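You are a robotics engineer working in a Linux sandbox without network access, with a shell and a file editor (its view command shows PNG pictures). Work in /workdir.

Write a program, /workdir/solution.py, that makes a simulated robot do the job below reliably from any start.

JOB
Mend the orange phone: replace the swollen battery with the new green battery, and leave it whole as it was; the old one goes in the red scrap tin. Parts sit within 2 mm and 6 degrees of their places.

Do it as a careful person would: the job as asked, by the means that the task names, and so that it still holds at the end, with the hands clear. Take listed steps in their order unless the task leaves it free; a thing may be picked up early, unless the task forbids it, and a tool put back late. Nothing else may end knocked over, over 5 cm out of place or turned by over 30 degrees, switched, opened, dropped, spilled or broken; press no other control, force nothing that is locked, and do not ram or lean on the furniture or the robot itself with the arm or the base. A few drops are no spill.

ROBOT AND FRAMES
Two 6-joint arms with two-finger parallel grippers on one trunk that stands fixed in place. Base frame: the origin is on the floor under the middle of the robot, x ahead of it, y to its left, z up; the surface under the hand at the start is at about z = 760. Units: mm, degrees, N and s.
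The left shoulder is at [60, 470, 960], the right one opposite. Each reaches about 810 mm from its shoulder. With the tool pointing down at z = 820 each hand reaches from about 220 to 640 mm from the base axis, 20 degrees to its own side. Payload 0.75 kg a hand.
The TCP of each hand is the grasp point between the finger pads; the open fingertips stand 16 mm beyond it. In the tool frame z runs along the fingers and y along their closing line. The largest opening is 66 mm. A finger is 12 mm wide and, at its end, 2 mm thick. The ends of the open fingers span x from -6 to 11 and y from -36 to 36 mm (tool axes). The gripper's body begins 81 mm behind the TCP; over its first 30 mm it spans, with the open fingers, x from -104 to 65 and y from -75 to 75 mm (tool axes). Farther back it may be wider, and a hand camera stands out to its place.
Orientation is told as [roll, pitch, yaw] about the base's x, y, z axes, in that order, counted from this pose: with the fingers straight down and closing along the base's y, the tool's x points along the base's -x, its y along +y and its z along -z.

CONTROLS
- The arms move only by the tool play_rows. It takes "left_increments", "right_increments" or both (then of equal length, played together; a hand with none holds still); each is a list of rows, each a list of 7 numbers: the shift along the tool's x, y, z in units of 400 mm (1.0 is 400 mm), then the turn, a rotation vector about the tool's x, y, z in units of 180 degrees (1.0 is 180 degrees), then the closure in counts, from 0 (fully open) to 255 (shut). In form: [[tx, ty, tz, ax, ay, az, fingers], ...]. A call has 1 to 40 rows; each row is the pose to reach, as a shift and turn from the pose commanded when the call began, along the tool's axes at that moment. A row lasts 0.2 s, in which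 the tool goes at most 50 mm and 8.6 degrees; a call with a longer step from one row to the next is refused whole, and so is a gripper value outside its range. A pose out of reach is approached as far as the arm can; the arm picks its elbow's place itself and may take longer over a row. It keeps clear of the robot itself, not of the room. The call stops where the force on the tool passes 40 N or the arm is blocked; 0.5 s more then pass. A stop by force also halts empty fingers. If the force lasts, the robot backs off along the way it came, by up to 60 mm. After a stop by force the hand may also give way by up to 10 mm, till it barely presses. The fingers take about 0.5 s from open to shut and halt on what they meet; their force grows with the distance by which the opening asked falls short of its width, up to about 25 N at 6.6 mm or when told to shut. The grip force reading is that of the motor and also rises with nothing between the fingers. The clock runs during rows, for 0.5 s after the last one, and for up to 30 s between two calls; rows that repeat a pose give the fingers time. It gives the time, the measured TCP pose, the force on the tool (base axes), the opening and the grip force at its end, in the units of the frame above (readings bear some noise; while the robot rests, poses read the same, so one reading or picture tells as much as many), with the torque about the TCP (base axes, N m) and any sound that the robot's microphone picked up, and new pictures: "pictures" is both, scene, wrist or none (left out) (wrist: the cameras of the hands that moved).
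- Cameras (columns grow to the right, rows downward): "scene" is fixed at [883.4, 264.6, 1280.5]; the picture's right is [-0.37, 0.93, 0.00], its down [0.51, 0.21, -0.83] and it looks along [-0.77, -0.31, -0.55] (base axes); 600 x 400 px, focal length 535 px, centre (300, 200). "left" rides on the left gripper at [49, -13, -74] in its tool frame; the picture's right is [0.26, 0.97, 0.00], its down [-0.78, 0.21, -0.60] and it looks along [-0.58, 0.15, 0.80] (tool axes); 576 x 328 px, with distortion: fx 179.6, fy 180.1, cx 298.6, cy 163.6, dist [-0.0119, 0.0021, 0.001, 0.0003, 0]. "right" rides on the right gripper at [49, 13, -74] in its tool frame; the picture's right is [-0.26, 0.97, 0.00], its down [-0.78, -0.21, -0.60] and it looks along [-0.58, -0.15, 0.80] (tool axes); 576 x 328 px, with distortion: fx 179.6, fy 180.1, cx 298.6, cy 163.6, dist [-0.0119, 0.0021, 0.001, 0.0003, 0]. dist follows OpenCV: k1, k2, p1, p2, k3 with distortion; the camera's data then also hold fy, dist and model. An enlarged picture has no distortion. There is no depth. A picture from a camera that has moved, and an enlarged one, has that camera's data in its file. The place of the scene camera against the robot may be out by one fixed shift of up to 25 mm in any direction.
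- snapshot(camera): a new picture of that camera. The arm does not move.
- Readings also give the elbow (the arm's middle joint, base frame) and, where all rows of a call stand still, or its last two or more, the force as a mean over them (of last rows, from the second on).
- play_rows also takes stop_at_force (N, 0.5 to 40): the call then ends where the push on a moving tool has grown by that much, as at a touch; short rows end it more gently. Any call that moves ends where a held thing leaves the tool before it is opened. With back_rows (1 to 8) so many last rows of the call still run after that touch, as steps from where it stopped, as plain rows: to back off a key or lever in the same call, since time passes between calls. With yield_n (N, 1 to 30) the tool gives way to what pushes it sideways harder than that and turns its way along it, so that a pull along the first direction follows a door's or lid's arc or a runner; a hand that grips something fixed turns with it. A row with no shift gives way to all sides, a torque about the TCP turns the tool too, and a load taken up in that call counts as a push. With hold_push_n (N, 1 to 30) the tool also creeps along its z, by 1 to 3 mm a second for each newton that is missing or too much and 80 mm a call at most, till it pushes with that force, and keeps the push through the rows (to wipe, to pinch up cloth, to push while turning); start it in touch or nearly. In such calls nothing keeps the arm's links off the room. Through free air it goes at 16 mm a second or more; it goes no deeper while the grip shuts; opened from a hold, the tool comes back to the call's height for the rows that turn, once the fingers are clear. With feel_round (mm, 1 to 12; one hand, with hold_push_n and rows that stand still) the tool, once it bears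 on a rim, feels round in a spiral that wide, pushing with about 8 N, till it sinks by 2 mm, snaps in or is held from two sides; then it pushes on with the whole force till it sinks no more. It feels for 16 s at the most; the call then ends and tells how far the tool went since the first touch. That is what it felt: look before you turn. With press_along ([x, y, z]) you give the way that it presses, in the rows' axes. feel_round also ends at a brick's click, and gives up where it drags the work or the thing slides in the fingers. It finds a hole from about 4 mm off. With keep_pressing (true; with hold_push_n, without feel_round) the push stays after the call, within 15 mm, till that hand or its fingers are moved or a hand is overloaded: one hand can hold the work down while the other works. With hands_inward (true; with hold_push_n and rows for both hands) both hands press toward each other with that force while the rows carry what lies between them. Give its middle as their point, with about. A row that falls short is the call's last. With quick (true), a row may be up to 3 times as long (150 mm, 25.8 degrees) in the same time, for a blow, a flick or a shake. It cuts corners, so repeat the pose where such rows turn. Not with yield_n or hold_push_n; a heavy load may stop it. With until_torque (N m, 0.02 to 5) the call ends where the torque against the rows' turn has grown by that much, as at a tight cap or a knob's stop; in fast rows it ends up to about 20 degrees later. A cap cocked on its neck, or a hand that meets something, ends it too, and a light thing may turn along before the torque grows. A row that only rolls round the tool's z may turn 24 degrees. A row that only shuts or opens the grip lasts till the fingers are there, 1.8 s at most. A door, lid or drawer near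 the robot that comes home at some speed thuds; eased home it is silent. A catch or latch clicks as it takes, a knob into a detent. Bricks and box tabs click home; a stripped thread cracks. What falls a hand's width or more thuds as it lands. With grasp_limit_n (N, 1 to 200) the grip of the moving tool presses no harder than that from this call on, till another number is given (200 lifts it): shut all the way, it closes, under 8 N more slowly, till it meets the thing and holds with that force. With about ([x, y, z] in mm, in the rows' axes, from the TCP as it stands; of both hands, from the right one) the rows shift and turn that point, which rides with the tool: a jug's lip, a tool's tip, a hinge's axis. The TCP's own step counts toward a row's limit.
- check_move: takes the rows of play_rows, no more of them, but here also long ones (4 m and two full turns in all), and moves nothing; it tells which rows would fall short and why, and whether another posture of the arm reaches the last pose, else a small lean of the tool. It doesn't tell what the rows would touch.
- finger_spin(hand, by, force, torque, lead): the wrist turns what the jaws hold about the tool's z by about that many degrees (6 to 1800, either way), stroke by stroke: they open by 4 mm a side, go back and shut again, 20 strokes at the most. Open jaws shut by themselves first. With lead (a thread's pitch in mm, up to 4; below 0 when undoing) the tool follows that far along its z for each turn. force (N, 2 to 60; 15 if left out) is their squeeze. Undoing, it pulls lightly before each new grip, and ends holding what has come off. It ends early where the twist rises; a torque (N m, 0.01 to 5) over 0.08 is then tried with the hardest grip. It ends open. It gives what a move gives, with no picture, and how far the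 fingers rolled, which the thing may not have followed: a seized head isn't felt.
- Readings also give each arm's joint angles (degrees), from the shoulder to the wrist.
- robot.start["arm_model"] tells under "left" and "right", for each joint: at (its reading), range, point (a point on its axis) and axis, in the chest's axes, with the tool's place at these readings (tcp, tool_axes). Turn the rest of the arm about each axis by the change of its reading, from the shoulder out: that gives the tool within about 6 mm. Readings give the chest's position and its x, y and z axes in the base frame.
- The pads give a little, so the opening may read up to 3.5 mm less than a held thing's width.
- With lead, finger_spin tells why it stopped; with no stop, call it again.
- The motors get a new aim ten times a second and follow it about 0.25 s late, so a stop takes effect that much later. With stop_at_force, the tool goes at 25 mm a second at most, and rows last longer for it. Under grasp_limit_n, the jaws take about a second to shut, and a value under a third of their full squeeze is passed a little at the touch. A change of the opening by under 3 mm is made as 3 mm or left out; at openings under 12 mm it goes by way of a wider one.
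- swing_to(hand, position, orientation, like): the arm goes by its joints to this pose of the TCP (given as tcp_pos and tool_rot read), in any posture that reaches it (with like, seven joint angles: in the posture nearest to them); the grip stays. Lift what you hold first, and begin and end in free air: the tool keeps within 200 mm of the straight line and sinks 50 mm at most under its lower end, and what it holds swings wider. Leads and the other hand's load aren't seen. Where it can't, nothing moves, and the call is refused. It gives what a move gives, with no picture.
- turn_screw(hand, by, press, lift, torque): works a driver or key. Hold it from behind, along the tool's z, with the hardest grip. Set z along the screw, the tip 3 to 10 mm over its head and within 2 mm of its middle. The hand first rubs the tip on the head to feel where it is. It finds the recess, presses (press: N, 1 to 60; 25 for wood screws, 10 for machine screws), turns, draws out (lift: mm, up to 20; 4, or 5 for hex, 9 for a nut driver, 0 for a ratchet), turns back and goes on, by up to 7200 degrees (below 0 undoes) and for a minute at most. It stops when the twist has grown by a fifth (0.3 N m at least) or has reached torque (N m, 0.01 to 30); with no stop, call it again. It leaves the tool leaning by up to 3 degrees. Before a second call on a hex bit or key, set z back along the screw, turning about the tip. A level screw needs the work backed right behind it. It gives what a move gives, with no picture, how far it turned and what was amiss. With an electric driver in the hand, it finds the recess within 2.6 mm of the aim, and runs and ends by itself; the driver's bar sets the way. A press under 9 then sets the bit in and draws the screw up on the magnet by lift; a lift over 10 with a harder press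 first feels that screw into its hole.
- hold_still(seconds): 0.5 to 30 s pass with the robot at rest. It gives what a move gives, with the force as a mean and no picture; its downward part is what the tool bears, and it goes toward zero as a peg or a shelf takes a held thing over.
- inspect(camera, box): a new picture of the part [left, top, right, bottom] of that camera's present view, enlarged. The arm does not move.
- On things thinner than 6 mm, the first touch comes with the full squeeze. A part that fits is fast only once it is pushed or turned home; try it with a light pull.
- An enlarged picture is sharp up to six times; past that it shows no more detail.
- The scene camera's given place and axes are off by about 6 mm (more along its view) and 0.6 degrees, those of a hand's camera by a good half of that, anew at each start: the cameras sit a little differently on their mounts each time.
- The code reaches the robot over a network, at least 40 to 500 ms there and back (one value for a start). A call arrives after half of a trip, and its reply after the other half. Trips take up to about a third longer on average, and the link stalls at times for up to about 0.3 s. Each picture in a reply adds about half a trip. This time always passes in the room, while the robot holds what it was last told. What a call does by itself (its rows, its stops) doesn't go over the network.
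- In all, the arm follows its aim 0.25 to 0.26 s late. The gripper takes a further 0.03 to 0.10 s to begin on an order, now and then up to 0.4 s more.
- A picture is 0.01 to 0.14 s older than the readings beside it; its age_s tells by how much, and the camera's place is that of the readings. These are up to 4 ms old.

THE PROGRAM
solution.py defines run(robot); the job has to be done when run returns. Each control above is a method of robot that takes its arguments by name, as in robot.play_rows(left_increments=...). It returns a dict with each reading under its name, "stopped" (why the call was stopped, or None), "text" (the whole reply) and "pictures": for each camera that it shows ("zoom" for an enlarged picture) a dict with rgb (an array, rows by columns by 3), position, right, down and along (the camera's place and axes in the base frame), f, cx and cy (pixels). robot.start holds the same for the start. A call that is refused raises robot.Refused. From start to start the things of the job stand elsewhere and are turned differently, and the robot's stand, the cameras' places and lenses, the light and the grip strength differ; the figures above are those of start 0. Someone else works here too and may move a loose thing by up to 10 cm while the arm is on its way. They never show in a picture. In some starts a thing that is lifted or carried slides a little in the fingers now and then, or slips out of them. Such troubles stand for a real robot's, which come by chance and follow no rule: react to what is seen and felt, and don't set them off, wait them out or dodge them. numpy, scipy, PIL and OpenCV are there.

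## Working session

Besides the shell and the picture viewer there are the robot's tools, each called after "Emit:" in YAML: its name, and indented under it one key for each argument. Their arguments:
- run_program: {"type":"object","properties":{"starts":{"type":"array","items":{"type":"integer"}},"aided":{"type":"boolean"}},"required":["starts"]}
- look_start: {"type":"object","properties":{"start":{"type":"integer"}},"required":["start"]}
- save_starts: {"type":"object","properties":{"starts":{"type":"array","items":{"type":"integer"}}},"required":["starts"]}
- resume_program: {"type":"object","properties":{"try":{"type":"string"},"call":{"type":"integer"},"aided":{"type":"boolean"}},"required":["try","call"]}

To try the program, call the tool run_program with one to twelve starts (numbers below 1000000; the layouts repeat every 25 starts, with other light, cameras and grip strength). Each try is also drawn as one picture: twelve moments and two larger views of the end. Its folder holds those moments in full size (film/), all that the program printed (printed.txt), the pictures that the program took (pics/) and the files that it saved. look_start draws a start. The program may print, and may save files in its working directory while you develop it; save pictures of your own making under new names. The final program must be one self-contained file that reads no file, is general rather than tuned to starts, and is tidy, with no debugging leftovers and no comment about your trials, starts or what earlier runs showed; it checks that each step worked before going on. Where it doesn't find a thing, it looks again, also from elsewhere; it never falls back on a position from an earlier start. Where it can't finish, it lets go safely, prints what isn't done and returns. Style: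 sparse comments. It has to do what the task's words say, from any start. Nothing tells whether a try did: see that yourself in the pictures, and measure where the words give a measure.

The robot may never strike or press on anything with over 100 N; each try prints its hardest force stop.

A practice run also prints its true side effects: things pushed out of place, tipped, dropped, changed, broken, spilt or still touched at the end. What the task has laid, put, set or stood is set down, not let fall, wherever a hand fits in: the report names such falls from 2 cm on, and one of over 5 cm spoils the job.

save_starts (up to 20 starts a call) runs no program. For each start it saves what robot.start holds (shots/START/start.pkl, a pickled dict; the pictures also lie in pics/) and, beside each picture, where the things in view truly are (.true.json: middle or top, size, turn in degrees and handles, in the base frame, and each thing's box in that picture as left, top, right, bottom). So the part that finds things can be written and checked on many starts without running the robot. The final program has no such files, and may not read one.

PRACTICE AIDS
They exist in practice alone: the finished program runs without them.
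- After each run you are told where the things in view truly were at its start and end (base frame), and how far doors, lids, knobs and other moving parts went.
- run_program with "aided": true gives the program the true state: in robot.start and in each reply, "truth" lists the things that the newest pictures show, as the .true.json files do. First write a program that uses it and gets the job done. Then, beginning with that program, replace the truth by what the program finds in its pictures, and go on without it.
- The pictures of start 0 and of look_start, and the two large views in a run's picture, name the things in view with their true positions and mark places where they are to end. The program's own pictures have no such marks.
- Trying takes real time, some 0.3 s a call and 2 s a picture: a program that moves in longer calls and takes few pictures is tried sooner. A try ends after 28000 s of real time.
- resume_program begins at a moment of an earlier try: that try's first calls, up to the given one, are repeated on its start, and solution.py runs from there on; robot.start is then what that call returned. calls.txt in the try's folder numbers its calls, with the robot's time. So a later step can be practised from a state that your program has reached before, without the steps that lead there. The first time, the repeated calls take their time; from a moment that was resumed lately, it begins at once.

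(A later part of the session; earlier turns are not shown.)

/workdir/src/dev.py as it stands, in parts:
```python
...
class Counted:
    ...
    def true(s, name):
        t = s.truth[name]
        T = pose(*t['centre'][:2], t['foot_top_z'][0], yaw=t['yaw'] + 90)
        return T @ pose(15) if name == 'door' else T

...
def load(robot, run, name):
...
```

```bash
cd /workdir && ls && wc -l src/* && cat src/geo.py && cat mk.sh
```

```text
__pycache__
dev
mk.sh
pics
runs
shots
solution.py
src
start0
  230 src/arm.py
   83 src/dev.py
   74 src/geo.py
  179 src/see.py
   66 src/x1.py
  632 total
"""Replaces the swollen battery of the orange phone.

Lengths are in mm and angles in degrees. A thing's frame lies at the middle of its underside,
x toward the lens or the contacts; the door's frame is the phone's, raised to the deck.
"""
import cv2
import numpy as np
from scipy.spatial.transform import Rotation


class Trouble(Exception):
    pass


def frame(R=np.eye(3), p=(0, 0, 0)):
    T = np.eye(4)
    T[:3, :3], T[:3, 3] = R, p
    return T


def pose(x=0, y=0, z=0, roll=0, pitch=0, yaw=0):
    return frame(Rotation.from_euler('xyz', (roll, pitch, yaw), degrees=True).as_matrix(), (x, y, z))


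def inv(T):
    return frame(T[:3, :3].T, -T[:3, :3].T @ T[:3, 3])


def apply(T, P):
    return np.asarray(P, float) @ T[:3, :3].T + T[:3, 3]


def delta(x):
    return frame(Rotation.from_rotvec(x[3:], degrees=True).as_matrix(), x[:3])


def undelta(T):
    return np.r_[T[:3, 3], Rotation.from_matrix(T[:3, :3]).as_rotvec(degrees=True)]


def error(A, B):
    """Shift and turn from B to A, in the axes that both are given in."""
    return np.r_[A[:3, 3] - B[:3, 3], Rotation.from_matrix(A[:3, :3] @ B[:3, :3].T).as_rotvec(degrees=True)]


def upright(axes):
    U, _, V = np.linalg.svd(np.array(axes, float).T)
    return U @ V


def heading(T):
    return np.degrees(np.arctan2(T[1, 0], T[0, 0]))


def lean_of(T):
    return np.degrees(np.arccos(np.clip(T[2, 2], -1, 1)))


def raised(T, dz):
    return frame(p=(0, 0, dz)) @ T


def lattice(*axes):
    return np.stack(np.meshgrid(*axes, indexing='ij'), -1).reshape(-1, len(axes)).astype(float)


DOWN = frame(np.diag([-1.0, 1.0, -1.0]))
TIP = frame(p=(4.5, 0, 16))


def tips(x=0, y=0, z=0, pitch=0, yaw=0):
    """A pose of the fingertips; a positive pitch leans the hand away from its camera."""
    return pose(x, y, z, 0, pitch, yaw) @ DOWN

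cat src/geo.py src/see.py src/arm.py src/dev.py $(for a in "$@"; do echo src/$a.py; done) > solution.py
python3 -m py_compile solution.py
```

```bash
cd /workdir && cat src/see.py
```

```text
ORANGE, DARK, LIGHT, GREEN, RED = range(5)


class Picture:
    def __init__(s, data, place=None):
        s.data = data
        s.rgb = data['rgb'].astype(np.float32)
        s.place = frame(upright([data['right'], data['down'], data['along']]), data['position']) if place is None else place
        s.hidden = np.zeros(s.rgb.shape[:2], np.float32)
        r, g, b = cv2.split(cv2.GaussianBlur(s.rgb, (0, 0), 0.8))
        total = r + g + b + 60
        light = (total / 600) ** 0.5 * 2.5
        s.features = np.stack([(r - g) / total * 6, -light, light, (g - r) / total * 6, (r - g) / total * 5])

    def pixels(s, P):
        d = s.data
        C = apply(inv(s.place), P)
        x, y = (C[..., i] / np.maximum(C[..., 2], 1) for i in (0, 1))
        if 'dist' in d:
            k1, k2, p1, p2, k3 = d['dist']
            r = np.minimum(x * x + y * y, 5)
            x, y = x * k + 2 * p1 * x * y + p2 * (r + 2 * x * x), y * k + p1 * (r + 2 * y * y) + 2 * p2 * x * y
        return np.stack([d['cx'] - 0.5 + d['f'] * x, d['cy'] - 0.5 + d.get('fy', d['f']) * y], -1)

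    def hide(s, P):
        """Marks what lies behind the convex body with these corners."""
        hull = cv2.convexHull(np.clip(s.pixels(P), -5000, 5000).astype(np.int32))
        cv2.fillConvexPoly(s.hidden, hull, 1)

    def shows(s, uv):
        return sample(s.hidden, uv, outside=1) < 0.01


def sample(image, uv, outside=None):
    flat = uv.reshape(len(uv), -1, 2).astype(np.float32)
    border = dict(borderMode=cv2.BORDER_REPLICATE) if outside is None else dict(borderValue=outside)
    return cv2.remap(image, flat, None, cv2.INTER_LINEAR, **border).reshape(uv.shape[:-1] + image.shape[2:])


def outline(u0, u1, half, r0=0.0, r1=0.0, step=1.5):
    """Points and outward normals round a rectangle with corner radii r0 at u0 and r1 at u1."""
    out = []
    for u, r, s in ((u0, r0, -1), (u1, r1, 1)):
        out += [(u, v, s, 0) for v in np.arange(-half + r + step / 2, half - r, step)]
        for t in (-1, 1):
            for a in np.arange(step / 2, r * np.pi / 2, step) / max(r, 1e-6):
                nu, nv = s * np.cos(a), t * np.sin(a)
                out.append((u - s * r + r * nu, t * (half - r) + r * nv, nu, nv))
    for t in (-1, 1):
        out += [(u, t * half, 0, t) for u in np.arange(u0 + r0 + step / 2, u1 - r1, step)]
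    return np.array(out, float)


def walls(points, low, high, colour):
    """Edges of an upright wall: its foot where it faces the camera, its top where it doesn't."""
    u = points[:, 0]
    return np.c_[points, low + 0 * u, high + 0 * u, colour + 0 * u]


def prism(*parts):
    E = np.vstack(parts)

    def edges(eye):
        near = ((eye[:2] - E[:, :2]) * E[:, 2:4]).sum(1) > 0
        N = np.c_[E[:, 2:4], np.zeros(len(E))]
        return np.c_[E[:, :2], np.where(near, E[:, 4], E[:, 5])], N, np.cross(N, (0, 0, 1.0)), E[:, 6].astype(int)
    return edges


def finger_edges(opening):
    P, N, D = [], [], []
    for s in (-1, 1):
        y = s * opening / 2
        for start, along, normal in (((5, y, 0), (-10, 0, 0), (0, 0, 1)),
                                     ((-5, y, 0), (-3.7, s * 0.95, -12), (-1, 0, 0.3)),
                                     ((5, y + s * 1.7, 0), (2.44, s * 5.2, -12), (0, s, 0.65))):
            P.append(start + np.linspace(0.12, 0.88, 16)[:, None] * along)
            N.append(np.tile(normal, (16, 1)))
            D.append(np.tile(along, (16, 1)) / 12)
    return lambda eye: (np.vstack(P), np.vstack(N).astype(float), np.vstack(D), np.full(96, DARK))


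def finger_corners(opening, side, length=75, margin=0.0):
    return np.array([(x, side * (opening / 2 + y), margin - d) for d in (0, length)
                     for x in (-5 - 0.31 * d - margin, 5 + 0.2 * d + margin)
                     for y in (0.08 * d - margin, 1.7 + 0.43 * d + margin)])


def between(u, lo, hi):
    return (u > lo) & (u < hi)


def shapes():
    whole = outline(-56, 56, 24, 9, 9)
    cap, door = outline(26.3, 56, 24, 0, 9), outline(-56, 25.8, 24, 9, 0)
    lens = outline(39.4, 48.6, 4.6, 4.6, 4.6) * (1, 1, -1, -1)
    lens = walls(lens, 14.1, 14.1, ORANGE)
    body = whole[whole[:, 0] < 24]
    label = outline(-26.5, 22.4, 17)

    def skirt(points, top):
        return np.where(between(points[:, 0], -42, -18), top, top - 5)

    return dict(
        shut=prism(walls(whole, np.where(whole[:, 0] > 26, 6.5, skirt(whole, 14)), 14, ORANGE), lens),
        open=prism(walls(cap, np.where(cap[:, 2] < 0, 9, 6.5), 14, ORANGE), lens,
                   walls(body, 0, np.where(between(body[:, 0], -27, 7), 6.5, 9), DARK)),
        door=prism(walls(door, skirt(door, 5), 5, ORANGE)),
        new=prism(walls(label, np.where(label[:, 2] > 0, 5.2, 0), 5.2, GREEN)),
        old=prism(walls(label, 5.2, 5.2, LIGHT)))


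SHAPES = shapes()


def normals(pic, T, P, N, D):
    uv = pic.pixels(apply(T, P))
    t = pic.pixels(apply(T, P + 0.05 * D)) - uv
    n = np.c_[t[:, 1], -t[:, 0]] / (np.linalg.norm(t, axis=1)[:, None] + 1e-9)
    return uv, n * np.sign(((pic.pixels(apply(T, P + 0.05 * N)) - uv) * n).sum(1))[:, None]


def read_features(features, colour, uv):
    out = np.zeros(uv.shape[:-1], np.float32)
    for k in np.unique(colour):
        out[colour == k] = sample(features[k], uv[colour == k])
    return out


def best_shift(pic, T, shape, shifts, gap):
    """The shift, in the thing's axes, that puts the strongest steps of colour on its edges."""
    P, N, D, colour = shape(apply(inv(T), pic.place[:3, 3]))
    n = normals(pic, T, P, N, D)[1][:, None]
    uv = pic.pixels(apply(T, P[:, None] + shifts))
    soft = {k: cv2.GaussianBlur(pic.features[k], (0, 0), gap / 2) for k in np.unique(colour)}
    step = read_features(soft, colour, uv - gap * n) - read_features(soft, colour, uv + gap * n)
    return T @ frame(p=shifts[(np.clip(step, -1, 1) * pic.shows(uv)).sum(0).argmax()])


def halfway(pic, uv, n):
    """How far along n the colour is half way from one side's to the other's."""
    offset = np.zeros(len(uv))
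    for _ in range(2):
        c = sample(pic.rgb, uv[:, None] + (offset[:, None] + np.arange(-3, 3.1, 0.5))[..., None] * n[:, None])
        inner, outer = c[:, :2].mean(1), c[:, -2:].mean(1)
        share = np.einsum('ijk,ik->ij', c[:, 2:-2] - outer[:, None], inner - outer) / (((inner - outer) ** 2).sum(1)[:, None] + 1)
        offset = np.clip(offset + (np.clip(share, -0.2, 1.2).mean(1) - 0.5) * 4.5, -2, 2)
    return offset


def fit(pic, T, shape, radii, sigma):
    """Draws a shape's edges onto those of the picture. Gives the pose and the share of edges found."""
    prior = T
    for radius in radii:
        P, N, D, colour = shape(apply(inv(T), pic.place[:3, 3]))
        uv, n = normals(pic, T, P, N, D)
        shown = pic.shows(uv + 2 * n) & pic.shows(uv - 2 * n)
        if shown.sum() < 0.25 * len(P):
            return T, 0.0
        s = np.arange(-radius - 1, radius + 1.01, 0.5)
        line = uv[:, None] + s[None, :, None] * n[:, None]
        profile, clear = read_features(pic.features, colour, line), pic.shows(line)
        step = (profile[:, :-4] - profile[:, 4:]) * clear[:, :-4] * clear[:, 4:]
        k = np.clip(step.argmax(1), 1, step.shape[1] - 2)
        a, b, c = (step[np.arange(len(k)), k + j] for j in (-1, 0, 1))
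        ok = shown & (b >= a) & (b >= c) & (b > 0.07)
        target = (uv * n).sum(1) + s[k + 2] + halfway(pic, uv + s[k + 2, None] * n, n)
        for step_no in range(5):
            at = (pic.pixels(apply(T, P)) * n).sum(1)
            J = np.stack([(pic.pixels(apply(T @ delta(e * 0.01), P)) * n).sum(1) - at for e in np.eye(6)], 1) / 0.01
            scale = max(0.5, radius / (2 + 2 * step_no))
            w = ok * np.clip(b / 0.25, 0, 1) / (1 + ((target - at) / scale) ** 2) ** 2
            hold = np.diag((4 * scale / np.asarray(sigma, float)) ** 2)
            T = T @ delta(np.linalg.solve(J.T @ (J * w[:, None]) + hold, J.T @ (w * (target - at)) + hold @ undelta(inv(T) @ prior)))
    pic.last = dict(uv=uv, ok=ok, shown=shown, res=target - at, P=P, b=b)  #DEV
    return T, (ok & (np.abs(target - at) < 1.2)).sum() / shown.sum()
```

```bash
cd /workdir && cat src/arm.py
```

```text
SAG = np.array([0, 0.5, 0.1, 0, 0, 0])
BAND = np.array([0.15, 1.0, 0.4, 0.15, 0.15, 0.12])
NEGLIGIBLE = np.array([0.04, 0.04, 0.08, 0.15, 0.12, 0.25])
STIFFNESS = np.array([1.3, 4.5, 3.7, 0.9, 2.6, 0.15])
WIDE = 66
TOUCH = 4.5


class Chain:
    """Kinematics of one arm's six joints, out to the fingertips."""

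    def __init__(s, start, side):
        m = start['arm_model'][side]
        s.used = use = np.linalg.norm(m['axis'], axis=1) > 0.5
        s.at, s.range = np.array(m['at'])[use], np.array(m['range'])[use]
        s.point = np.array(m['point'])[use] + start['chest position']
        s.axis = np.array(m['axis'])[use]
        s.axis /= np.linalg.norm(s.axis, axis=1)[:, None]
        s.tip = frame(upright(m['tool_axes']), np.add(m['tcp'], start['chest position'])) @ TIP

    def forward(s, q):
        T, axes, points = np.eye(4), [], []
        turns = Rotation.from_rotvec(s.axis * (q - s.at)[:, None], degrees=True).as_matrix()
        for a, p, R in zip(s.axis, s.point, turns):
            axes.append(T[:3, :3] @ a)
            points.append(apply(T, p))
            T = T @ frame(R, p - R @ p)
        T, axes = T @ s.tip, np.array(axes)
        return T, np.vstack([np.cross(axes, T[:3, 3] - points).T * np.pi / 180, axes.T])

    def fk(s, q):
        return s.forward(q)[0]

    def bearings(s, T):
        """Where the wrist lies from the shoulder, and how the jaws are turned against that."""
        x, y = (apply(T, (-4.5, 0, -216)) - s.point[0])[:2]
        azimuth = np.degrees(np.arctan2(y, x))
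        return azimuth, np.degrees(np.arctan2(-T[0, 1], T[1, 1])) - azimuth

    def ik(s, T, q=None):
        if q is None:
            q = s.at.copy()
            q[[0, 5]] += np.subtract(s.bearings(T), s.bearings(s.tip)) * np.sign(s.axis[[0, 5], 2])
            q = s.ik(T, q)
            return None if q is None else (q + 180) % 360 - 180
        for _ in range(40):
            A, J = s.forward(q)
            e = error(T, A)
            if np.abs(e).max() < 0.003:
                return q
            step = np.linalg.solve(J.T @ J + 1e-4 * np.eye(6), J.T @ e)
            q = q + step * min(1, 20 / np.abs(step).max())
        return None

    def within(s, q, margin):
        return q is not None and np.all((q > s.range[:, 0] + margin) & (q < s.range[:, 1] - margin))


class Rig:
    def __init__(s, robot):
        s.robot = robot
        s.hands = [Hand(s, side) for side in ('left', 'right')]
        s.heard = ''

    def play(s, paths, hold=0, **options):
        """Plays a list of commanded poses for each hand given."""
        count = max(map(len, paths.values())) + hold
        for first in range(0, count, 40):
            part = {h: (p + p[-1:] * count)[first:min(first + 40, count)] for h, p in paths.items()}
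            reply = s.robot.play_rows(**{h.side + '_increments': h.rows(p) for h, p in part.items()}, **options)
            s.heard += ' '.join(line for line in reply['text'].split('\n') if line.startswith('heard'))
            lost = bool(reply['stopped']) or 'out of reach' in reply['text']
            for h in s.hands:
                reset = bool(reply['stopped']) or (lost and h in part)
                h.update(reply, None if reset else part[h][-1] if h in part else h.command)
            log(s, part, reply)  #DEV
            if lost:
                raise Trouble(reply['stopped'] or 'a pose was out of reach')


class Hand:
    def __init__(s, rig, side):
        s.rig, s.side = rig, side
        start = rig.robot.start
        s.chain = Chain(start, side)
        s.asked = WIDE
        s.update(start, None)
        s.view = Picture(start['pictures'][side])
        s.mount = inv(s.T) @ s.view.place

    def update(s, reply, command):
        def read(name):
            return reply[f'{s.side}_{name}']
        s.T = pose(*read('tcp_pos'), *read('tool_rot')) @ DOWN @ TIP
        s.force = np.array(reply.get(s.side + '_mean force', read('ft_force')), float)
        s.opening = read('opening')
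        angles = np.array(read('joint angles'))[s.chain.used]
        q = s.chain.ik(s.T, angles)
        q = angles if q is None else q
        aim = None if command is None else s.chain.ik(command, q)
        if aim is None:
            aim, s.slack = q, np.clip(SAG, -BAND, BAND)
        else:
            s.slack = np.clip(s.slack + aim - s.aim - (q - s.q), -BAND, BAND)
        s.q, s.aim, s.command = q, aim, s.T if command is None else command

    def rows(s, path):
        start = TIP @ inv(s.command)
        fingers = int(round(255 * (1 - s.asked / WIDE)))
        steps = [undelta(start @ T @ inv(TIP)) for T in path]
        return [[*map(float, x[:3] / 400), *map(float, x[3:] / 180), fingers] for x in steps]

    def ramp(s, aim, speed=8):
        """Commands that lead gently from the present joint aims to these."""
        x = undelta(inv(s.command) @ s.chain.fk(aim))
        n = int(max(np.linalg.norm(x[:3]) / speed, np.linalg.norm(x[3:]) / 4)) + 1
        return [s.chain.fk(s.aim + (aim - s.aim) * k / n) for k in range(1, n + 1)]

    def travel(s, *goals, speed=25):
        """Goes along straight lines, leading each joint by the lag that its friction causes."""
        q, T, slack, path = s.q, s.T, s.slack, []
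        surplus = s.aim - (q + slack - SAG)
        for goal in goals:
            end = s.chain.ik(goal)
            if not s.chain.within(end, 1.5):
                raise Trouble(f'the {s.side} hand cannot reach there')
            n = int(max(np.linalg.norm(goal[:3, 3] - T[:3, 3]) / speed, np.abs(end - q).max() / 5, 2)) + 1
            last = q
            for t in np.arange(1, n + 1) / n:
                guess = q + (end - q) * t
                here = s.chain.ik(frame(s.chain.fk(guess)[:3, :3], T[:3, 3] + (goal - T)[:3, 3] * t), guess)
                here = here if s.chain.within(here, 1.5) else guess
                slack = np.clip(slack + 3 * (here - last), -BAND, BAND)
                surplus, last = surplus * 0.5, here
                path.append(s.chain.fk(here + slack - SAG + surplus))
            q, T = end, goal
        s.rig.play({s: smoothed(s.command, path)}, hold=1)

    def nudge(s, goal, gain=0.75):
        end = s.chain.ik(goal, s.q)
        if not s.chain.within(end, 1):
            raise Trouble(f'the {s.side} hand cannot reach there')
        e = end - s.q
        step = np.where(np.abs(e) > NEGLIGIBLE, e * gain + (np.sign(e) * BAND - s.slack) * 0.7, 0)
        s.rig.play({s: s.ramp(s.aim + step, 15)})

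    def settle(s, goal, tolerance, tries=14):
        """Corrects until the tips are within these bounds along, across and above the goal."""
        level = pose(yaw=heading(goal @ DOWN))[:3, :3]
        for k in range(tries + 1):
            e = error(s.T, goal)
            if np.all(np.abs(e[:3] @ level) < tolerance) and np.abs(e[3:]).max() < 1.2:
                note(s.side, 'settled', k, e[:3] @ level, e[3:], 'F', s.force)  #DEV
                return True
            if k == tries or (s.force[2] > TOUCH + 2 and e[2] > 0):
                break
            s.nudge(goal)
        note(s.side, 'NOT settled', e[:3] @ level, e[3:], 'F', s.force)  #DEV
        return False

    def lower(s, goal, step=1.5):
        """Sinks toward the goal in short steps until it bears on something."""
        for _ in range(30):
            above = s.T[2, 3] - goal[2, 3]
            if s.force[2] > TOUCH or above < 0.3:
                break
            s.nudge(raised(goal, max(above - step / 0.75, 0)))
        note(s.side, 'lowered', _, error(s.T, goal), 'F', s.force)  #DEV
        return s.force[2] > TOUCH

    def leaning(s, force, gain=0.8):
        """Commands that bring the force of the tips on their work closer to this one."""
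        missing = np.clip((force + s.force) * gain, -6, 6)
        return s.ramp(s.aim + s.chain.forward(s.q)[1][:3].T @ missing * 0.18 / np.pi / STIFFNESS, 5)

    def push(s, force, tries=8):
        for _ in range(tries):
            s.rig.play({s: s.leaning(np.array([0, 0, -force]))}, hold=2)
            if abs(s.force[2] - force) < 1 + 0.08 * force:
                break

    def relax(s):
        s.rig.play({s: s.ramp(s.q - SAG, 6)}, hold=1)

    def jaws(s, opening, force=200):
        s.asked = opening
        s.rig.play({s: [s.command]}, hold=5 if opening == 0 else 3, grasp_limit_n=force)

    def picture(s, around=None, margin=10):
        """The camera's whole view, or the part round these points enlarged."""
        s.view.place = s.T @ s.mount
        if around is None:
            data = s.rig.robot.snapshot(camera=s.side)['pictures'][s.side]
        else:
            full = np.array(s.view.rgb.shape[1::-1])
            uv = np.clip(s.view.pixels(around), 0, full)
            lo, hi = uv.min(0) - margin, uv.max(0) + margin
            size = full * np.clip(((hi - lo) / full).max(), 1 / 6, 1)
            lo = np.clip((lo + hi - size) / 2, 0, full - size)
            data = s.rig.robot.inspect(camera=s.side, box=[int(x) for x in (*lo, *(lo + size))])['pictures']['zoom']
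        pic = Picture(data, s.view.place)
        for side in (-1, 1):
            pic.hide(apply(s.T, finger_corners(s.opening, side, margin=0.5)))
        return pic

    def calibrate(s):
        """Finds where the camera really sits from its view of the open fingers."""
        shape = finger_edges(s.opening)
        pic = s.picture(apply(s.T, shape(None)[0]), 22)
        pic.hidden[:] = 0
        span = np.arange(-12, 12.1, 1.5)
        T = best_shift(pic, s.T, shape, lattice(span, span, span), 5)
        T, share = fit(pic, T, shape, (8, 4, 3, 2), (50, 50, 50, 2, 2, 2))
        note(s.side, 'calibration', undelta(inv(s.T) @ T), share)  #DEV
        if share > 0.7:
            s.mount = inv(T) @ pic.place
        return share > 0.7


def smoothed(start, path):
    """The path with poses put in where a step would be too long for one row."""
    out = []
    for T in path:
        x = undelta(inv(start) @ T)
        n = int(max(np.linalg.norm(x[:3]) / 40, np.linalg.norm(x[3:]) / 8)) + 1
        out += [start @ delta(x * k / n) for k in range(1, n + 1)]
        start = T
    return out
```

```bash
cd /workdir && cat src/dev.py src/x1.py; cat runs/023_start0/printed.txt | tail -80
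```

```text
import pickle, glob, os
np.set_printoptions(suppress=True, precision=1, linewidth=200)
MOVES = []
VERBOSE = [False]

def note(*a):
    print('  ', *[round(x, 2) if isinstance(x, float) else x for x in a])

def rel(T):
    return np.r_[T[:3, 3], Rotation.from_matrix(T[:3, :3]).as_euler('xyz', degrees=True)]

def reltip(T):
    return rel(T @ DOWN)

def log(rig, part, reply):
    extra = [l for l in reply['text'].split('\n') if l.startswith(('heard', 'stopped')) or 'reach' in l]
    for h in part:
        MOVES.append((h.side, h.q.copy(), h.aim.copy(), h.force.copy(), len(part[h])))
        if VERBOSE[0] or extra:
            print(f"#{rig.robot.n} t{reply['time_s']} {h.side} at", h.T[:3, 3], 'lag', error(h.T, h.command)[:3], 'F', h.force, 'open', h.opening, extra or '')

SHORT = {'orange phone': 'phone', 'orange battery door': 'door', 'swollen battery': 'old', 'new green battery': 'new', 'red scrap tin': 'tin', 'battery rest': 'rest'}

class Counted:
    def __init__(s, robot, n=0):
        s._r, s.n, s.start, s.Refused = robot, n, robot.start, robot.Refused
        s.truth = {}
        s.keep(robot.start)
    def keep(s, r):
        for t in r.get('truth', []):
            if t['name'] in SHORT and 'centre' in t:
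                s.truth[SHORT[t['name']]] = t
        s.seen = [SHORT[t['name']] for t in r.get('truth', []) if t['name'] in SHORT and 'centre' in t]
    def __getattr__(s, k):
        f = getattr(s._r, k)
        def g(*a, **kw):
            s.n += 1
            r = f(*a, **kw)
            s.keep(r)
            return r
        return g
    def show(s, *names):
        print('   truth:', ' | '.join(f"{n} {[int(x) for x in t['centre']]} y{t['yaw'] + 90:.0f} t{t['tilt']}" for n, t in s.truth.items() if n in (names or ('phone', 'door', 'old', 'new'))))
    def true(s, name):
        t = s.truth[name]
        T = pose(*t['centre'][:2], t['foot_top_z'][0], yaw=t['yaw'] + 90)
        return T @ pose(15) if name == 'door' else T

class Saver(pickle.Pickler):
    def persistent_id(s, o):
        return 'robot' if isinstance(o, Counted) else None
    def reducer_override(s, o):
        if isinstance(o, type) and o.__name__ in globals() and globals()[o.__name__] is o and o.__module__ == Rig.__module__:
            return eval, (f'__import__("builtins").SOL["{o.__name__}"]',)
        return NotImplemented

def save(name, robot, state):
    with open(name + '.pkl', 'wb') as f:
        pickle.dump((robot.n, robot.truth), f)
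        Saver(f).dump(state)
    print('CHECKPOINT', name, robot.n)

def load(robot, run, name):
    import builtins
    builtins.SOL = globals()
    with open(sorted(glob.glob(f'/workdir/runs/{run}*'))[-1] + f'/{name}.pkl', 'rb') as f:
        n, truth = pickle.load(f)
        robot = Counted(robot, n)
        robot.truth = {**truth, **robot.truth}
        u = pickle.Unpickler(f)
        u.persistent_load = lambda k: robot
        return robot, u.load()

def draw(pic, name, z=1.5):
    im = cv2.resize(pic.rgb[..., ::-1].astype(np.uint8), None, fx=z, fy=z, interpolation=cv2.INTER_CUBIC)
    L = getattr(pic, 'last', None)
    if L:
        for p, o, sh, r in zip(L['uv'], L['ok'], L['shown'], L['res']):
            c = (255, 0, 0) if not sh else (0, 255, 0) if o and abs(r) < 0.6 else (0, 255, 255) if o and abs(r) < 1.2 else (0, 0, 255)
            cv2.circle(im, tuple(int(x) for x in np.clip((p + 0.5) * z, -9999, 9999)), 1, c, -1)
    cv2.imwrite(name + '.jpg', im)


def track(hand, shape, W, wide=False, tilt=20, pic=None):
    pic = pic or hand.picture(apply(W, SHAPES[shape](np.zeros(3))[0]), 22 if wide else 10)
    if wide:
        span = np.arange(-20, 20.1, 2)
        W = best_shift(pic, W, SHAPES[shape], lattice(span, span, (-8, 0, 8)), 5)
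    W, share = fit(pic, W, SHAPES[shape], (12, 6, 3, 2), (50, 50, 50, tilt, tilt, 20))
    note(f'#{hand.rig.robot.n}', hand.side, shape, 'tip in thing', reltip(inv(W) @ hand.T), 'share', share)
    draw(pic, f'fit{hand.rig.robot.n:03d}_{shape}')
    hand.pic = pic
    return W

def reach_in(hand, shape, W, grip, top, opening=WIDE, look=50):
    hand.asked = opening
    hand.travel(raised(W @ grip, look))
    W = track(hand, shape, W, True)
    hand.travel(raised(W @ grip, top + 10 - grip[2, 3]))
    hand.settle(raised(W @ grip, top + 6 - grip[2, 3]), (2, 2, 3))
    W = track(hand, shape, W, tilt=1)
    hand.settle(W @ grip, (1, 1, 0.7))
    return track(hand, shape, W, tilt=0.5)

def run(robot):
    robot = Counted(robot)
    rig = Rig(robot); L, R = rig.hands
    W = robot.true('phone')
    R.travel(tips(380, -330, 900)); R.calibrate()
    L.travel(W @ tips(-30, 0, 90)); L.calibrate()
    W = reach_in(L, 'shut', W, tips(0, 0, 5), 14)
    L.jaws(0, 15)
    W = track(L, 'shut', W, tilt=0.5)
    grip = inv(W) @ L.T
    W2 = W @ inv(robot.true('phone')) @ pose(335, 10, 760, yaw=-90)
    L.travel(raised(L.T, 20), raised(W2 @ grip, 20), raised(W2 @ grip, 8), speed=15)
    L.lower(raised(W2 @ grip, -8))
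    L.jaws(WIDE)
    L.travel(raised(L.T, 60))
    W = track(L, 'shut', W2, True)
    Wt = robot.true('phone')
    L.travel(W @ tips(-120, 0, 90, 10, 180))
    save('placed', robot, (rig, W, Wt))
    WR = reach_in(R, 'shut', Wt, tips(30, 0, 3.5, 32), 14)
    VERBOSE[0] = True
    R.push(6, 3)
    R.jaws(0)
    WR = track(R, 'shut', WR, tilt=0.5)
    VERBOSE[0] = False
    W = reach_in(L, 'shut', W, tips(-26, 0, 11, 10, 180), 14, 60, 40)
    L.jaws(0)
    W = track(L, 'shut', W, tilt=0.5); robot.show()
    save('gripped', robot, (rig, W, WR))
    VERBOSE[0] = True
    R.push(25)
    T0 = L.T
    for k in range(10):
        rig.play({L: L.leaning(np.array([0, 0, 3 + 1.5 * k]) - 2 * W[:3, 0]), R: R.leaning(np.array([0, 0, -min(33, 25 + k)]))}, hold=2)
        if 'pop' in rig.heard: break
    robot.snapshot(camera='right'); robot.show()
    L.travel(raised(L.T, 6), raised(L.T @ pose(-4), 14), speed=4)
    robot.snapshot(camera='right'); robot.show()
    L.travel(raised(W @ pose(-100) @ inv(W) @ L.T, 10), speed=15)
    D = track(L, 'door', L.T @ inv(T0) @ W @ pose(z=9), True); robot.show()
    save('dooroff', robot, (rig, W, WR, D))
    robot.hold_still(seconds=20)
    track(L, 'door', D); robot.show()
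    pickle.dump(MOVES, open('moves.pkl', 'wb'))
   right calibration [ 1.3  5.2 -4.3  0.3  0.1 -0.4] 1.0
   left calibration [-0.2  2.1  0.7 -0.4 -0.1  0.2] 1.0
   #6 left shut tip in thing [ 2.1 -1.8 55.7 -1.9  0.7  4.3] share 0.95
   left settled 0 [-0.7 -1.7  1.8] [ 0.1  0.4 -0.1] F [-0.1 -0.1  1.5]
   #8 left shut tip in thing [-0.2 -0.4 21.7 -0.1  0.5 -0. ] share 0.94
   left settled 8 [0.4 0.5 0.3] [-0.1 -0.1  0.2] F [ 0.  -0.1  0.1]
   #17 left shut tip in thing [ 0.6  1.3  5.4 -0.  -0.1  0.3] share 0.94
   #19 left shut tip in thing [-0.3 -0.   4.2  0.2  0.3  0.2] share 0.93
   left lowered 4 [ 0.6 -1.1 10.3 -0.2 -0.2  0.2] F [-1.1  1.1  7.3]
   #27 left shut tip in thing [-1.4  1.5 61.  -0.   0.2 -0. ] share 0.91
CHECKPOINT placed 28
   #30 right shut tip in thing [28.7 -0.3 54.7 -1.4 33.1 -0.3] share 1.0
   right settled 1 [-1.3 -1.4  0.7] [0.  0.1 0.5] F [ 0.2 -0.2  1.5]
   #33 right shut tip in thing [29.6  1.  20.2 -0.1 32.   0.1] share 1.0
   right settled 14 [0.4 0.4 0.1] [-0.   0.1 -0.1] F [-0.2 -1.2  0.7]
   #48 right shut tip in thing [29.1 -0.5  4.4 -0.1 32.   0.3] share 0.98
#49 t69.3 right at [329.9 -15.2 762.4] lag [ 3.5  4.6 10.3] F [-1.5 -1.4  6.5] open 65.9 
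#50 t71.6 right at [332.5 -16.6 762.3] lag [ 6.   3.2 10.2] F [-0.1 -1.2  7.5] open 47.5 
   #51 right shut tip in thing [31.7  0.   2.8  0.  31.7 -0.5] share 1.0
   #53 left shut tip in thing [-27.4   5.7  52.5   0.4   9.7 179.2] share 0.91
   left settled 1 [-0.4  1.1 -0.7] [ 0.  -0.1 -0.1] F [1.  0.  0.3]
   #56 left shut tip in thing [ -27.2    0.3   18.5   -0.1   10.2 -179.9] share 0.87
   left settled 2 [-0.6  0.7 -0.3] [-0.2 -0.  -0.2] F [-0.8  1.4  0.9]
   #59 left shut tip in thing [-25.5  -0.6  10.9  -0.   10.2 179.8] share 0.87
   #61 left shut tip in thing [-25.7   0.   10.8  -0.1  10.1 179.5] share 0.92
   truth: phone [331, 15, 767] y-88 t0 | new [419, -75, 779] y31 t0 | door [331, 30, 772] y-88 t0
CHECKPOINT gripped 61
#62 t85.0 right at [332.5 -16.6 762.2] lag [ 9.2 10.8 20.5] F [-0.4 -1.3 15.8] open 47.5 
#63 t86.8 right at [332.5 -16.7 762.1] lag [13.3 17.4 30.2] F [ 2.   0.5 22.8] open 47.5 
#64 t88.4 left at [330.7  40.8 768.4] lag [-2.  -4.   1.5] F [-0.1 -1.9 -0.1] open 49.0 
#64 t88.4 right at [332.5 -16.7 762.1] lag [ 9.6 20.2 31.6] F [-0.9  0.6 20.3] open 47.5 
#65 t90.0 left at [330.7  40.8 768.4] lag [-3.8 -1.3 -3.2] F [ 0.7 -2.  -4. ] open 49.0 
#65 t90.0 right at [332.6 -16.7 762.1] lag [15.8 22.7 38.1] F [ 1.3 -0.2 32.9] open 47.5 
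#66 t91.9 left at [330.7  40.8 768.4] lag [-6.6 -0.8 -5.8] F [-0.7 -1.2  0.1] open 49.0 
#66 t91.9 right at [332.5 -16.8 762.1] lag [ 8.7 19.8 31. ] F [ 1.3  3.3 20. ] open 47.5 
#67 t93.5 left at [330.7  40.7 768.4] lag [ -8.8   3.1 -13.4] F [-0.6 -1.2 -1.6] open 49.0 
#67 t93.5 right at [332.6 -16.8 762.1] lag [12.4 22.  37. ] F [ 0.1 -0.1 23.8] open 47.5 
#68 t95.1 left at [330.7  40.7 768.4] lag [-11.2   6.7 -21. ] F [-0.5 -0.9 -6.1] open 49.0 
#68 t95.1 right at [332.6 -16.7 762.1] lag [15.  26.1 42.9] F [-0.6 -1.4 30.4] open 47.5 
#69 t96.5 left at [330.7  40.7 768.4] lag [-12.8   8.1 -25.1] F [-0.3 -2.2 -8.9] open 49.0 
#69 t96.5 right at [332.6 -16.7 762.1] lag [15.2 27.3 43.6] F [-0.8 -1.4 29.9] open 47.5 
#70 t97.8 left at [337.8  36.8 781.7] lag [0. 0. 0.] F [-3.   4.5 -2.2] open 48.9 ['heard: pop', 'stopped in row 3 (right hand): the force on the tool passed its limit at 43 N (the readings are from after the stop); the commanded pose is now the measured one']
#70 t97.8 right at [332.4 -16.7 762.3] lag [0. 0. 0.] F [ 0.3 -2.3 37.3] open 47.5 ['heard: pop', 'stopped in row 3 (right hand): the force on the tool passed its limit at 43 N (the readings are from after the stop); the commanded pose is now the measured one']
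Traceback (most recent call last):
  File "solution.py", line 622, in run
    rig.play({L: L.leaning(np.array([0, 0, 3 + 1.5 * k]) - 2 * W[:3, 0]), R: R.leaning(np.array([0, 0, -min(33, 25 + k)]))}, hold=2)
    ~~~~~~~~^^^^^^^^^^^^^^^^^^^^^^^^^^^^^^^^^^^^^^^^^^^^^^^^^^^^^^^^^^^^^^^^^^^^^^^^^^^^^^^^^^^^^^^^^^^^^^^^^^^^^^^^^^^^^^^^^^^^^^^^
  File "solution.py", line 332, in play
    raise Trouble(reply['stopped'] or 'a pose was out of reach')
<run_path>.Trouble: stopped in row 3 (right hand): the force on the tool passed its limit at 43 N (the readings are from after the stop); the commanded pose is now the measured one
```

View /workdir/start0/pics/000_scene.png

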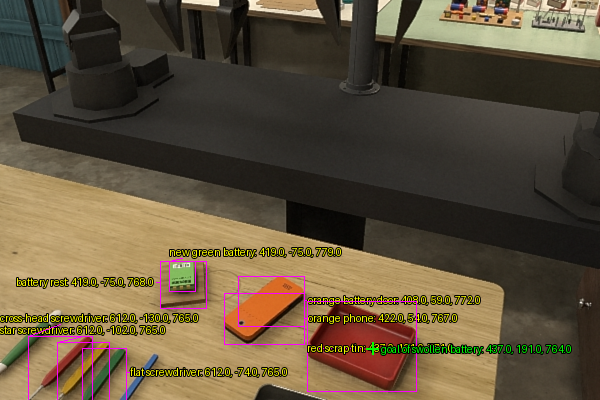

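```bash
cd /workdir && ls runs/023_start0 runs/023_start0/* | head -60; cat dev/mont.py dev/load.py; python3 - <<'E'
import json
for t in json.load(open('shots/0/pics/000_scene.true.json')) if False else []: pass
import glob
print(glob.glob('shots/0/**',recursive=True))
E
```

```text
runs/023_start0/calls.txt
runs/023_start0/film.png
runs/023_start0/fit006_shut.jpg
runs/023_start0/fit008_shut.jpg
runs/023_start0/fit017_shut.jpg
runs/023_start0/fit019_shut.jpg
runs/023_start0/fit027_shut.jpg
runs/023_start0/fit030_shut.jpg
runs/023_start0/fit033_shut.jpg
runs/023_start0/fit048_shut.jpg
runs/023_start0/fit051_shut.jpg
runs/023_start0/fit053_shut.jpg
runs/023_start0/fit056_shut.jpg
runs/023_start0/fit059_shut.jpg
runs/023_start0/fit061_shut.jpg
runs/023_start0/gripped.pkl
runs/023_start0/placed.pkl
runs/023_start0/printed.txt
runs/023_start0/solution.py

runs/023_start0:
calls.txt
film
film.png
fit006_shut.jpg
fit008_shut.jpg
fit017_shut.jpg
fit019_shut.jpg
fit027_shut.jpg
fit030_shut.jpg
fit033_shut.jpg
fit048_shut.jpg
fit051_shut.jpg
fit053_shut.jpg
fit056_shut.jpg
fit059_shut.jpg
fit061_shut.jpg
gripped.pkl
pics
placed.pkl
printed.txt
solution.py

runs/023_start0/film:
00_0s.png
01_13s.png
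02_18s.png
03_29s.png
04_35s.png
05_50s.png
06_55s.png
07_65s.png
08_72s.png
09_83s.png
10_88s.png
11_98s.png

runs/023_start0/pics:
000_left.json
000_left.png
import sys,cv2,numpy as np,glob,os
# usage: mont.py run cols name1 name2 ...   (names are globs in pics/)
run=sorted(glob.glob('/workdir/runs/'+sys.argv[1]+'*'))[-1]; cols=int(sys.argv[2])
fs=[]
for g in sys.argv[3:]:
    fs+=sorted(glob.glob(f'{run}/pics/{g}.png')) or sorted(glob.glob(f'{run}/{g}.png'))
ims=[cv2.imread(f) for f in fs]
W=max(i.shape[1] for i in ims);H=max(i.shape[0] for i in ims)
rows=(len(ims)+cols-1)//cols
m=np.zeros((rows*H,cols*W,3),np.uint8)
for k,(f,i) in enumerate(zip(fs,ims)):
    y,x=k//cols*H,k%cols*W
    m[y:y+i.shape[0],x:x+i.shape[1]]=i
    cv2.putText(m,os.path.basename(f)[:-4],(x+4,y+14),0,0.5,(0,255,255),1)
cv2.imwrite('/workdir/pics/m.png',m); print(m.shape)
import sys,glob,json,os,pickle
sys.path.insert(0,'/workdir/dev')
def loadpic(run,name):
    import cv2,numpy as np
    d=sorted(glob.glob('/workdir/runs/'+run+'*'))[-1] if not run.startswith('/') else run
    p=json.load(open(f'{d}/pics/{name}.json')); p['rgb']=cv2.imread(f'{d}/pics/{name}.png')[...,::-1].copy()
    return p
def grid(im,u,v,s=8,step=10):
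    import cv2,numpy as np
    im=np.ascontiguousarray(im[...,::-1])
    for a in range(int(np.ceil(u[0]/step))*step,int(u[1]),step):
        x=int((a-u[0])*s); cv2.line(im,(x,0),(x,8),(255,255,0),1); cv2.putText(im,str(a),(x-8,20),0,0.4,(255,255,0),1)
        for b in range(int(np.ceil(v[0]/step))*step,int(v[1]),step):
            cv2.circle(im,(x,int((v[1]-b)*s)),1,(255,255,0),-1)
    for b in range(int(np.ceil(v[0]/step))*step,int(v[1]),step):
        cv2.putText(im,str(b),(0,int((v[1]-b)*s)+4),0,0.4,(255,255,0),1)
    return im
['shots/0/', 'shots/0/start.pkl', 'shots/0/pics', 'shots/0/pics/000_scene.png', 'shots/0/pics/000_left.json', 'shots/0/pics/000_left.png', 'shots/0/pics/000_scene.json', 'shots/0/pics/000_scene.true.json', 'shots/0/pics/000_right.true.json', 'shots/0/pics/000_right.png', 'shots/0/pics/000_left.true.json', 'shots/0/pics/000_right.json']
```

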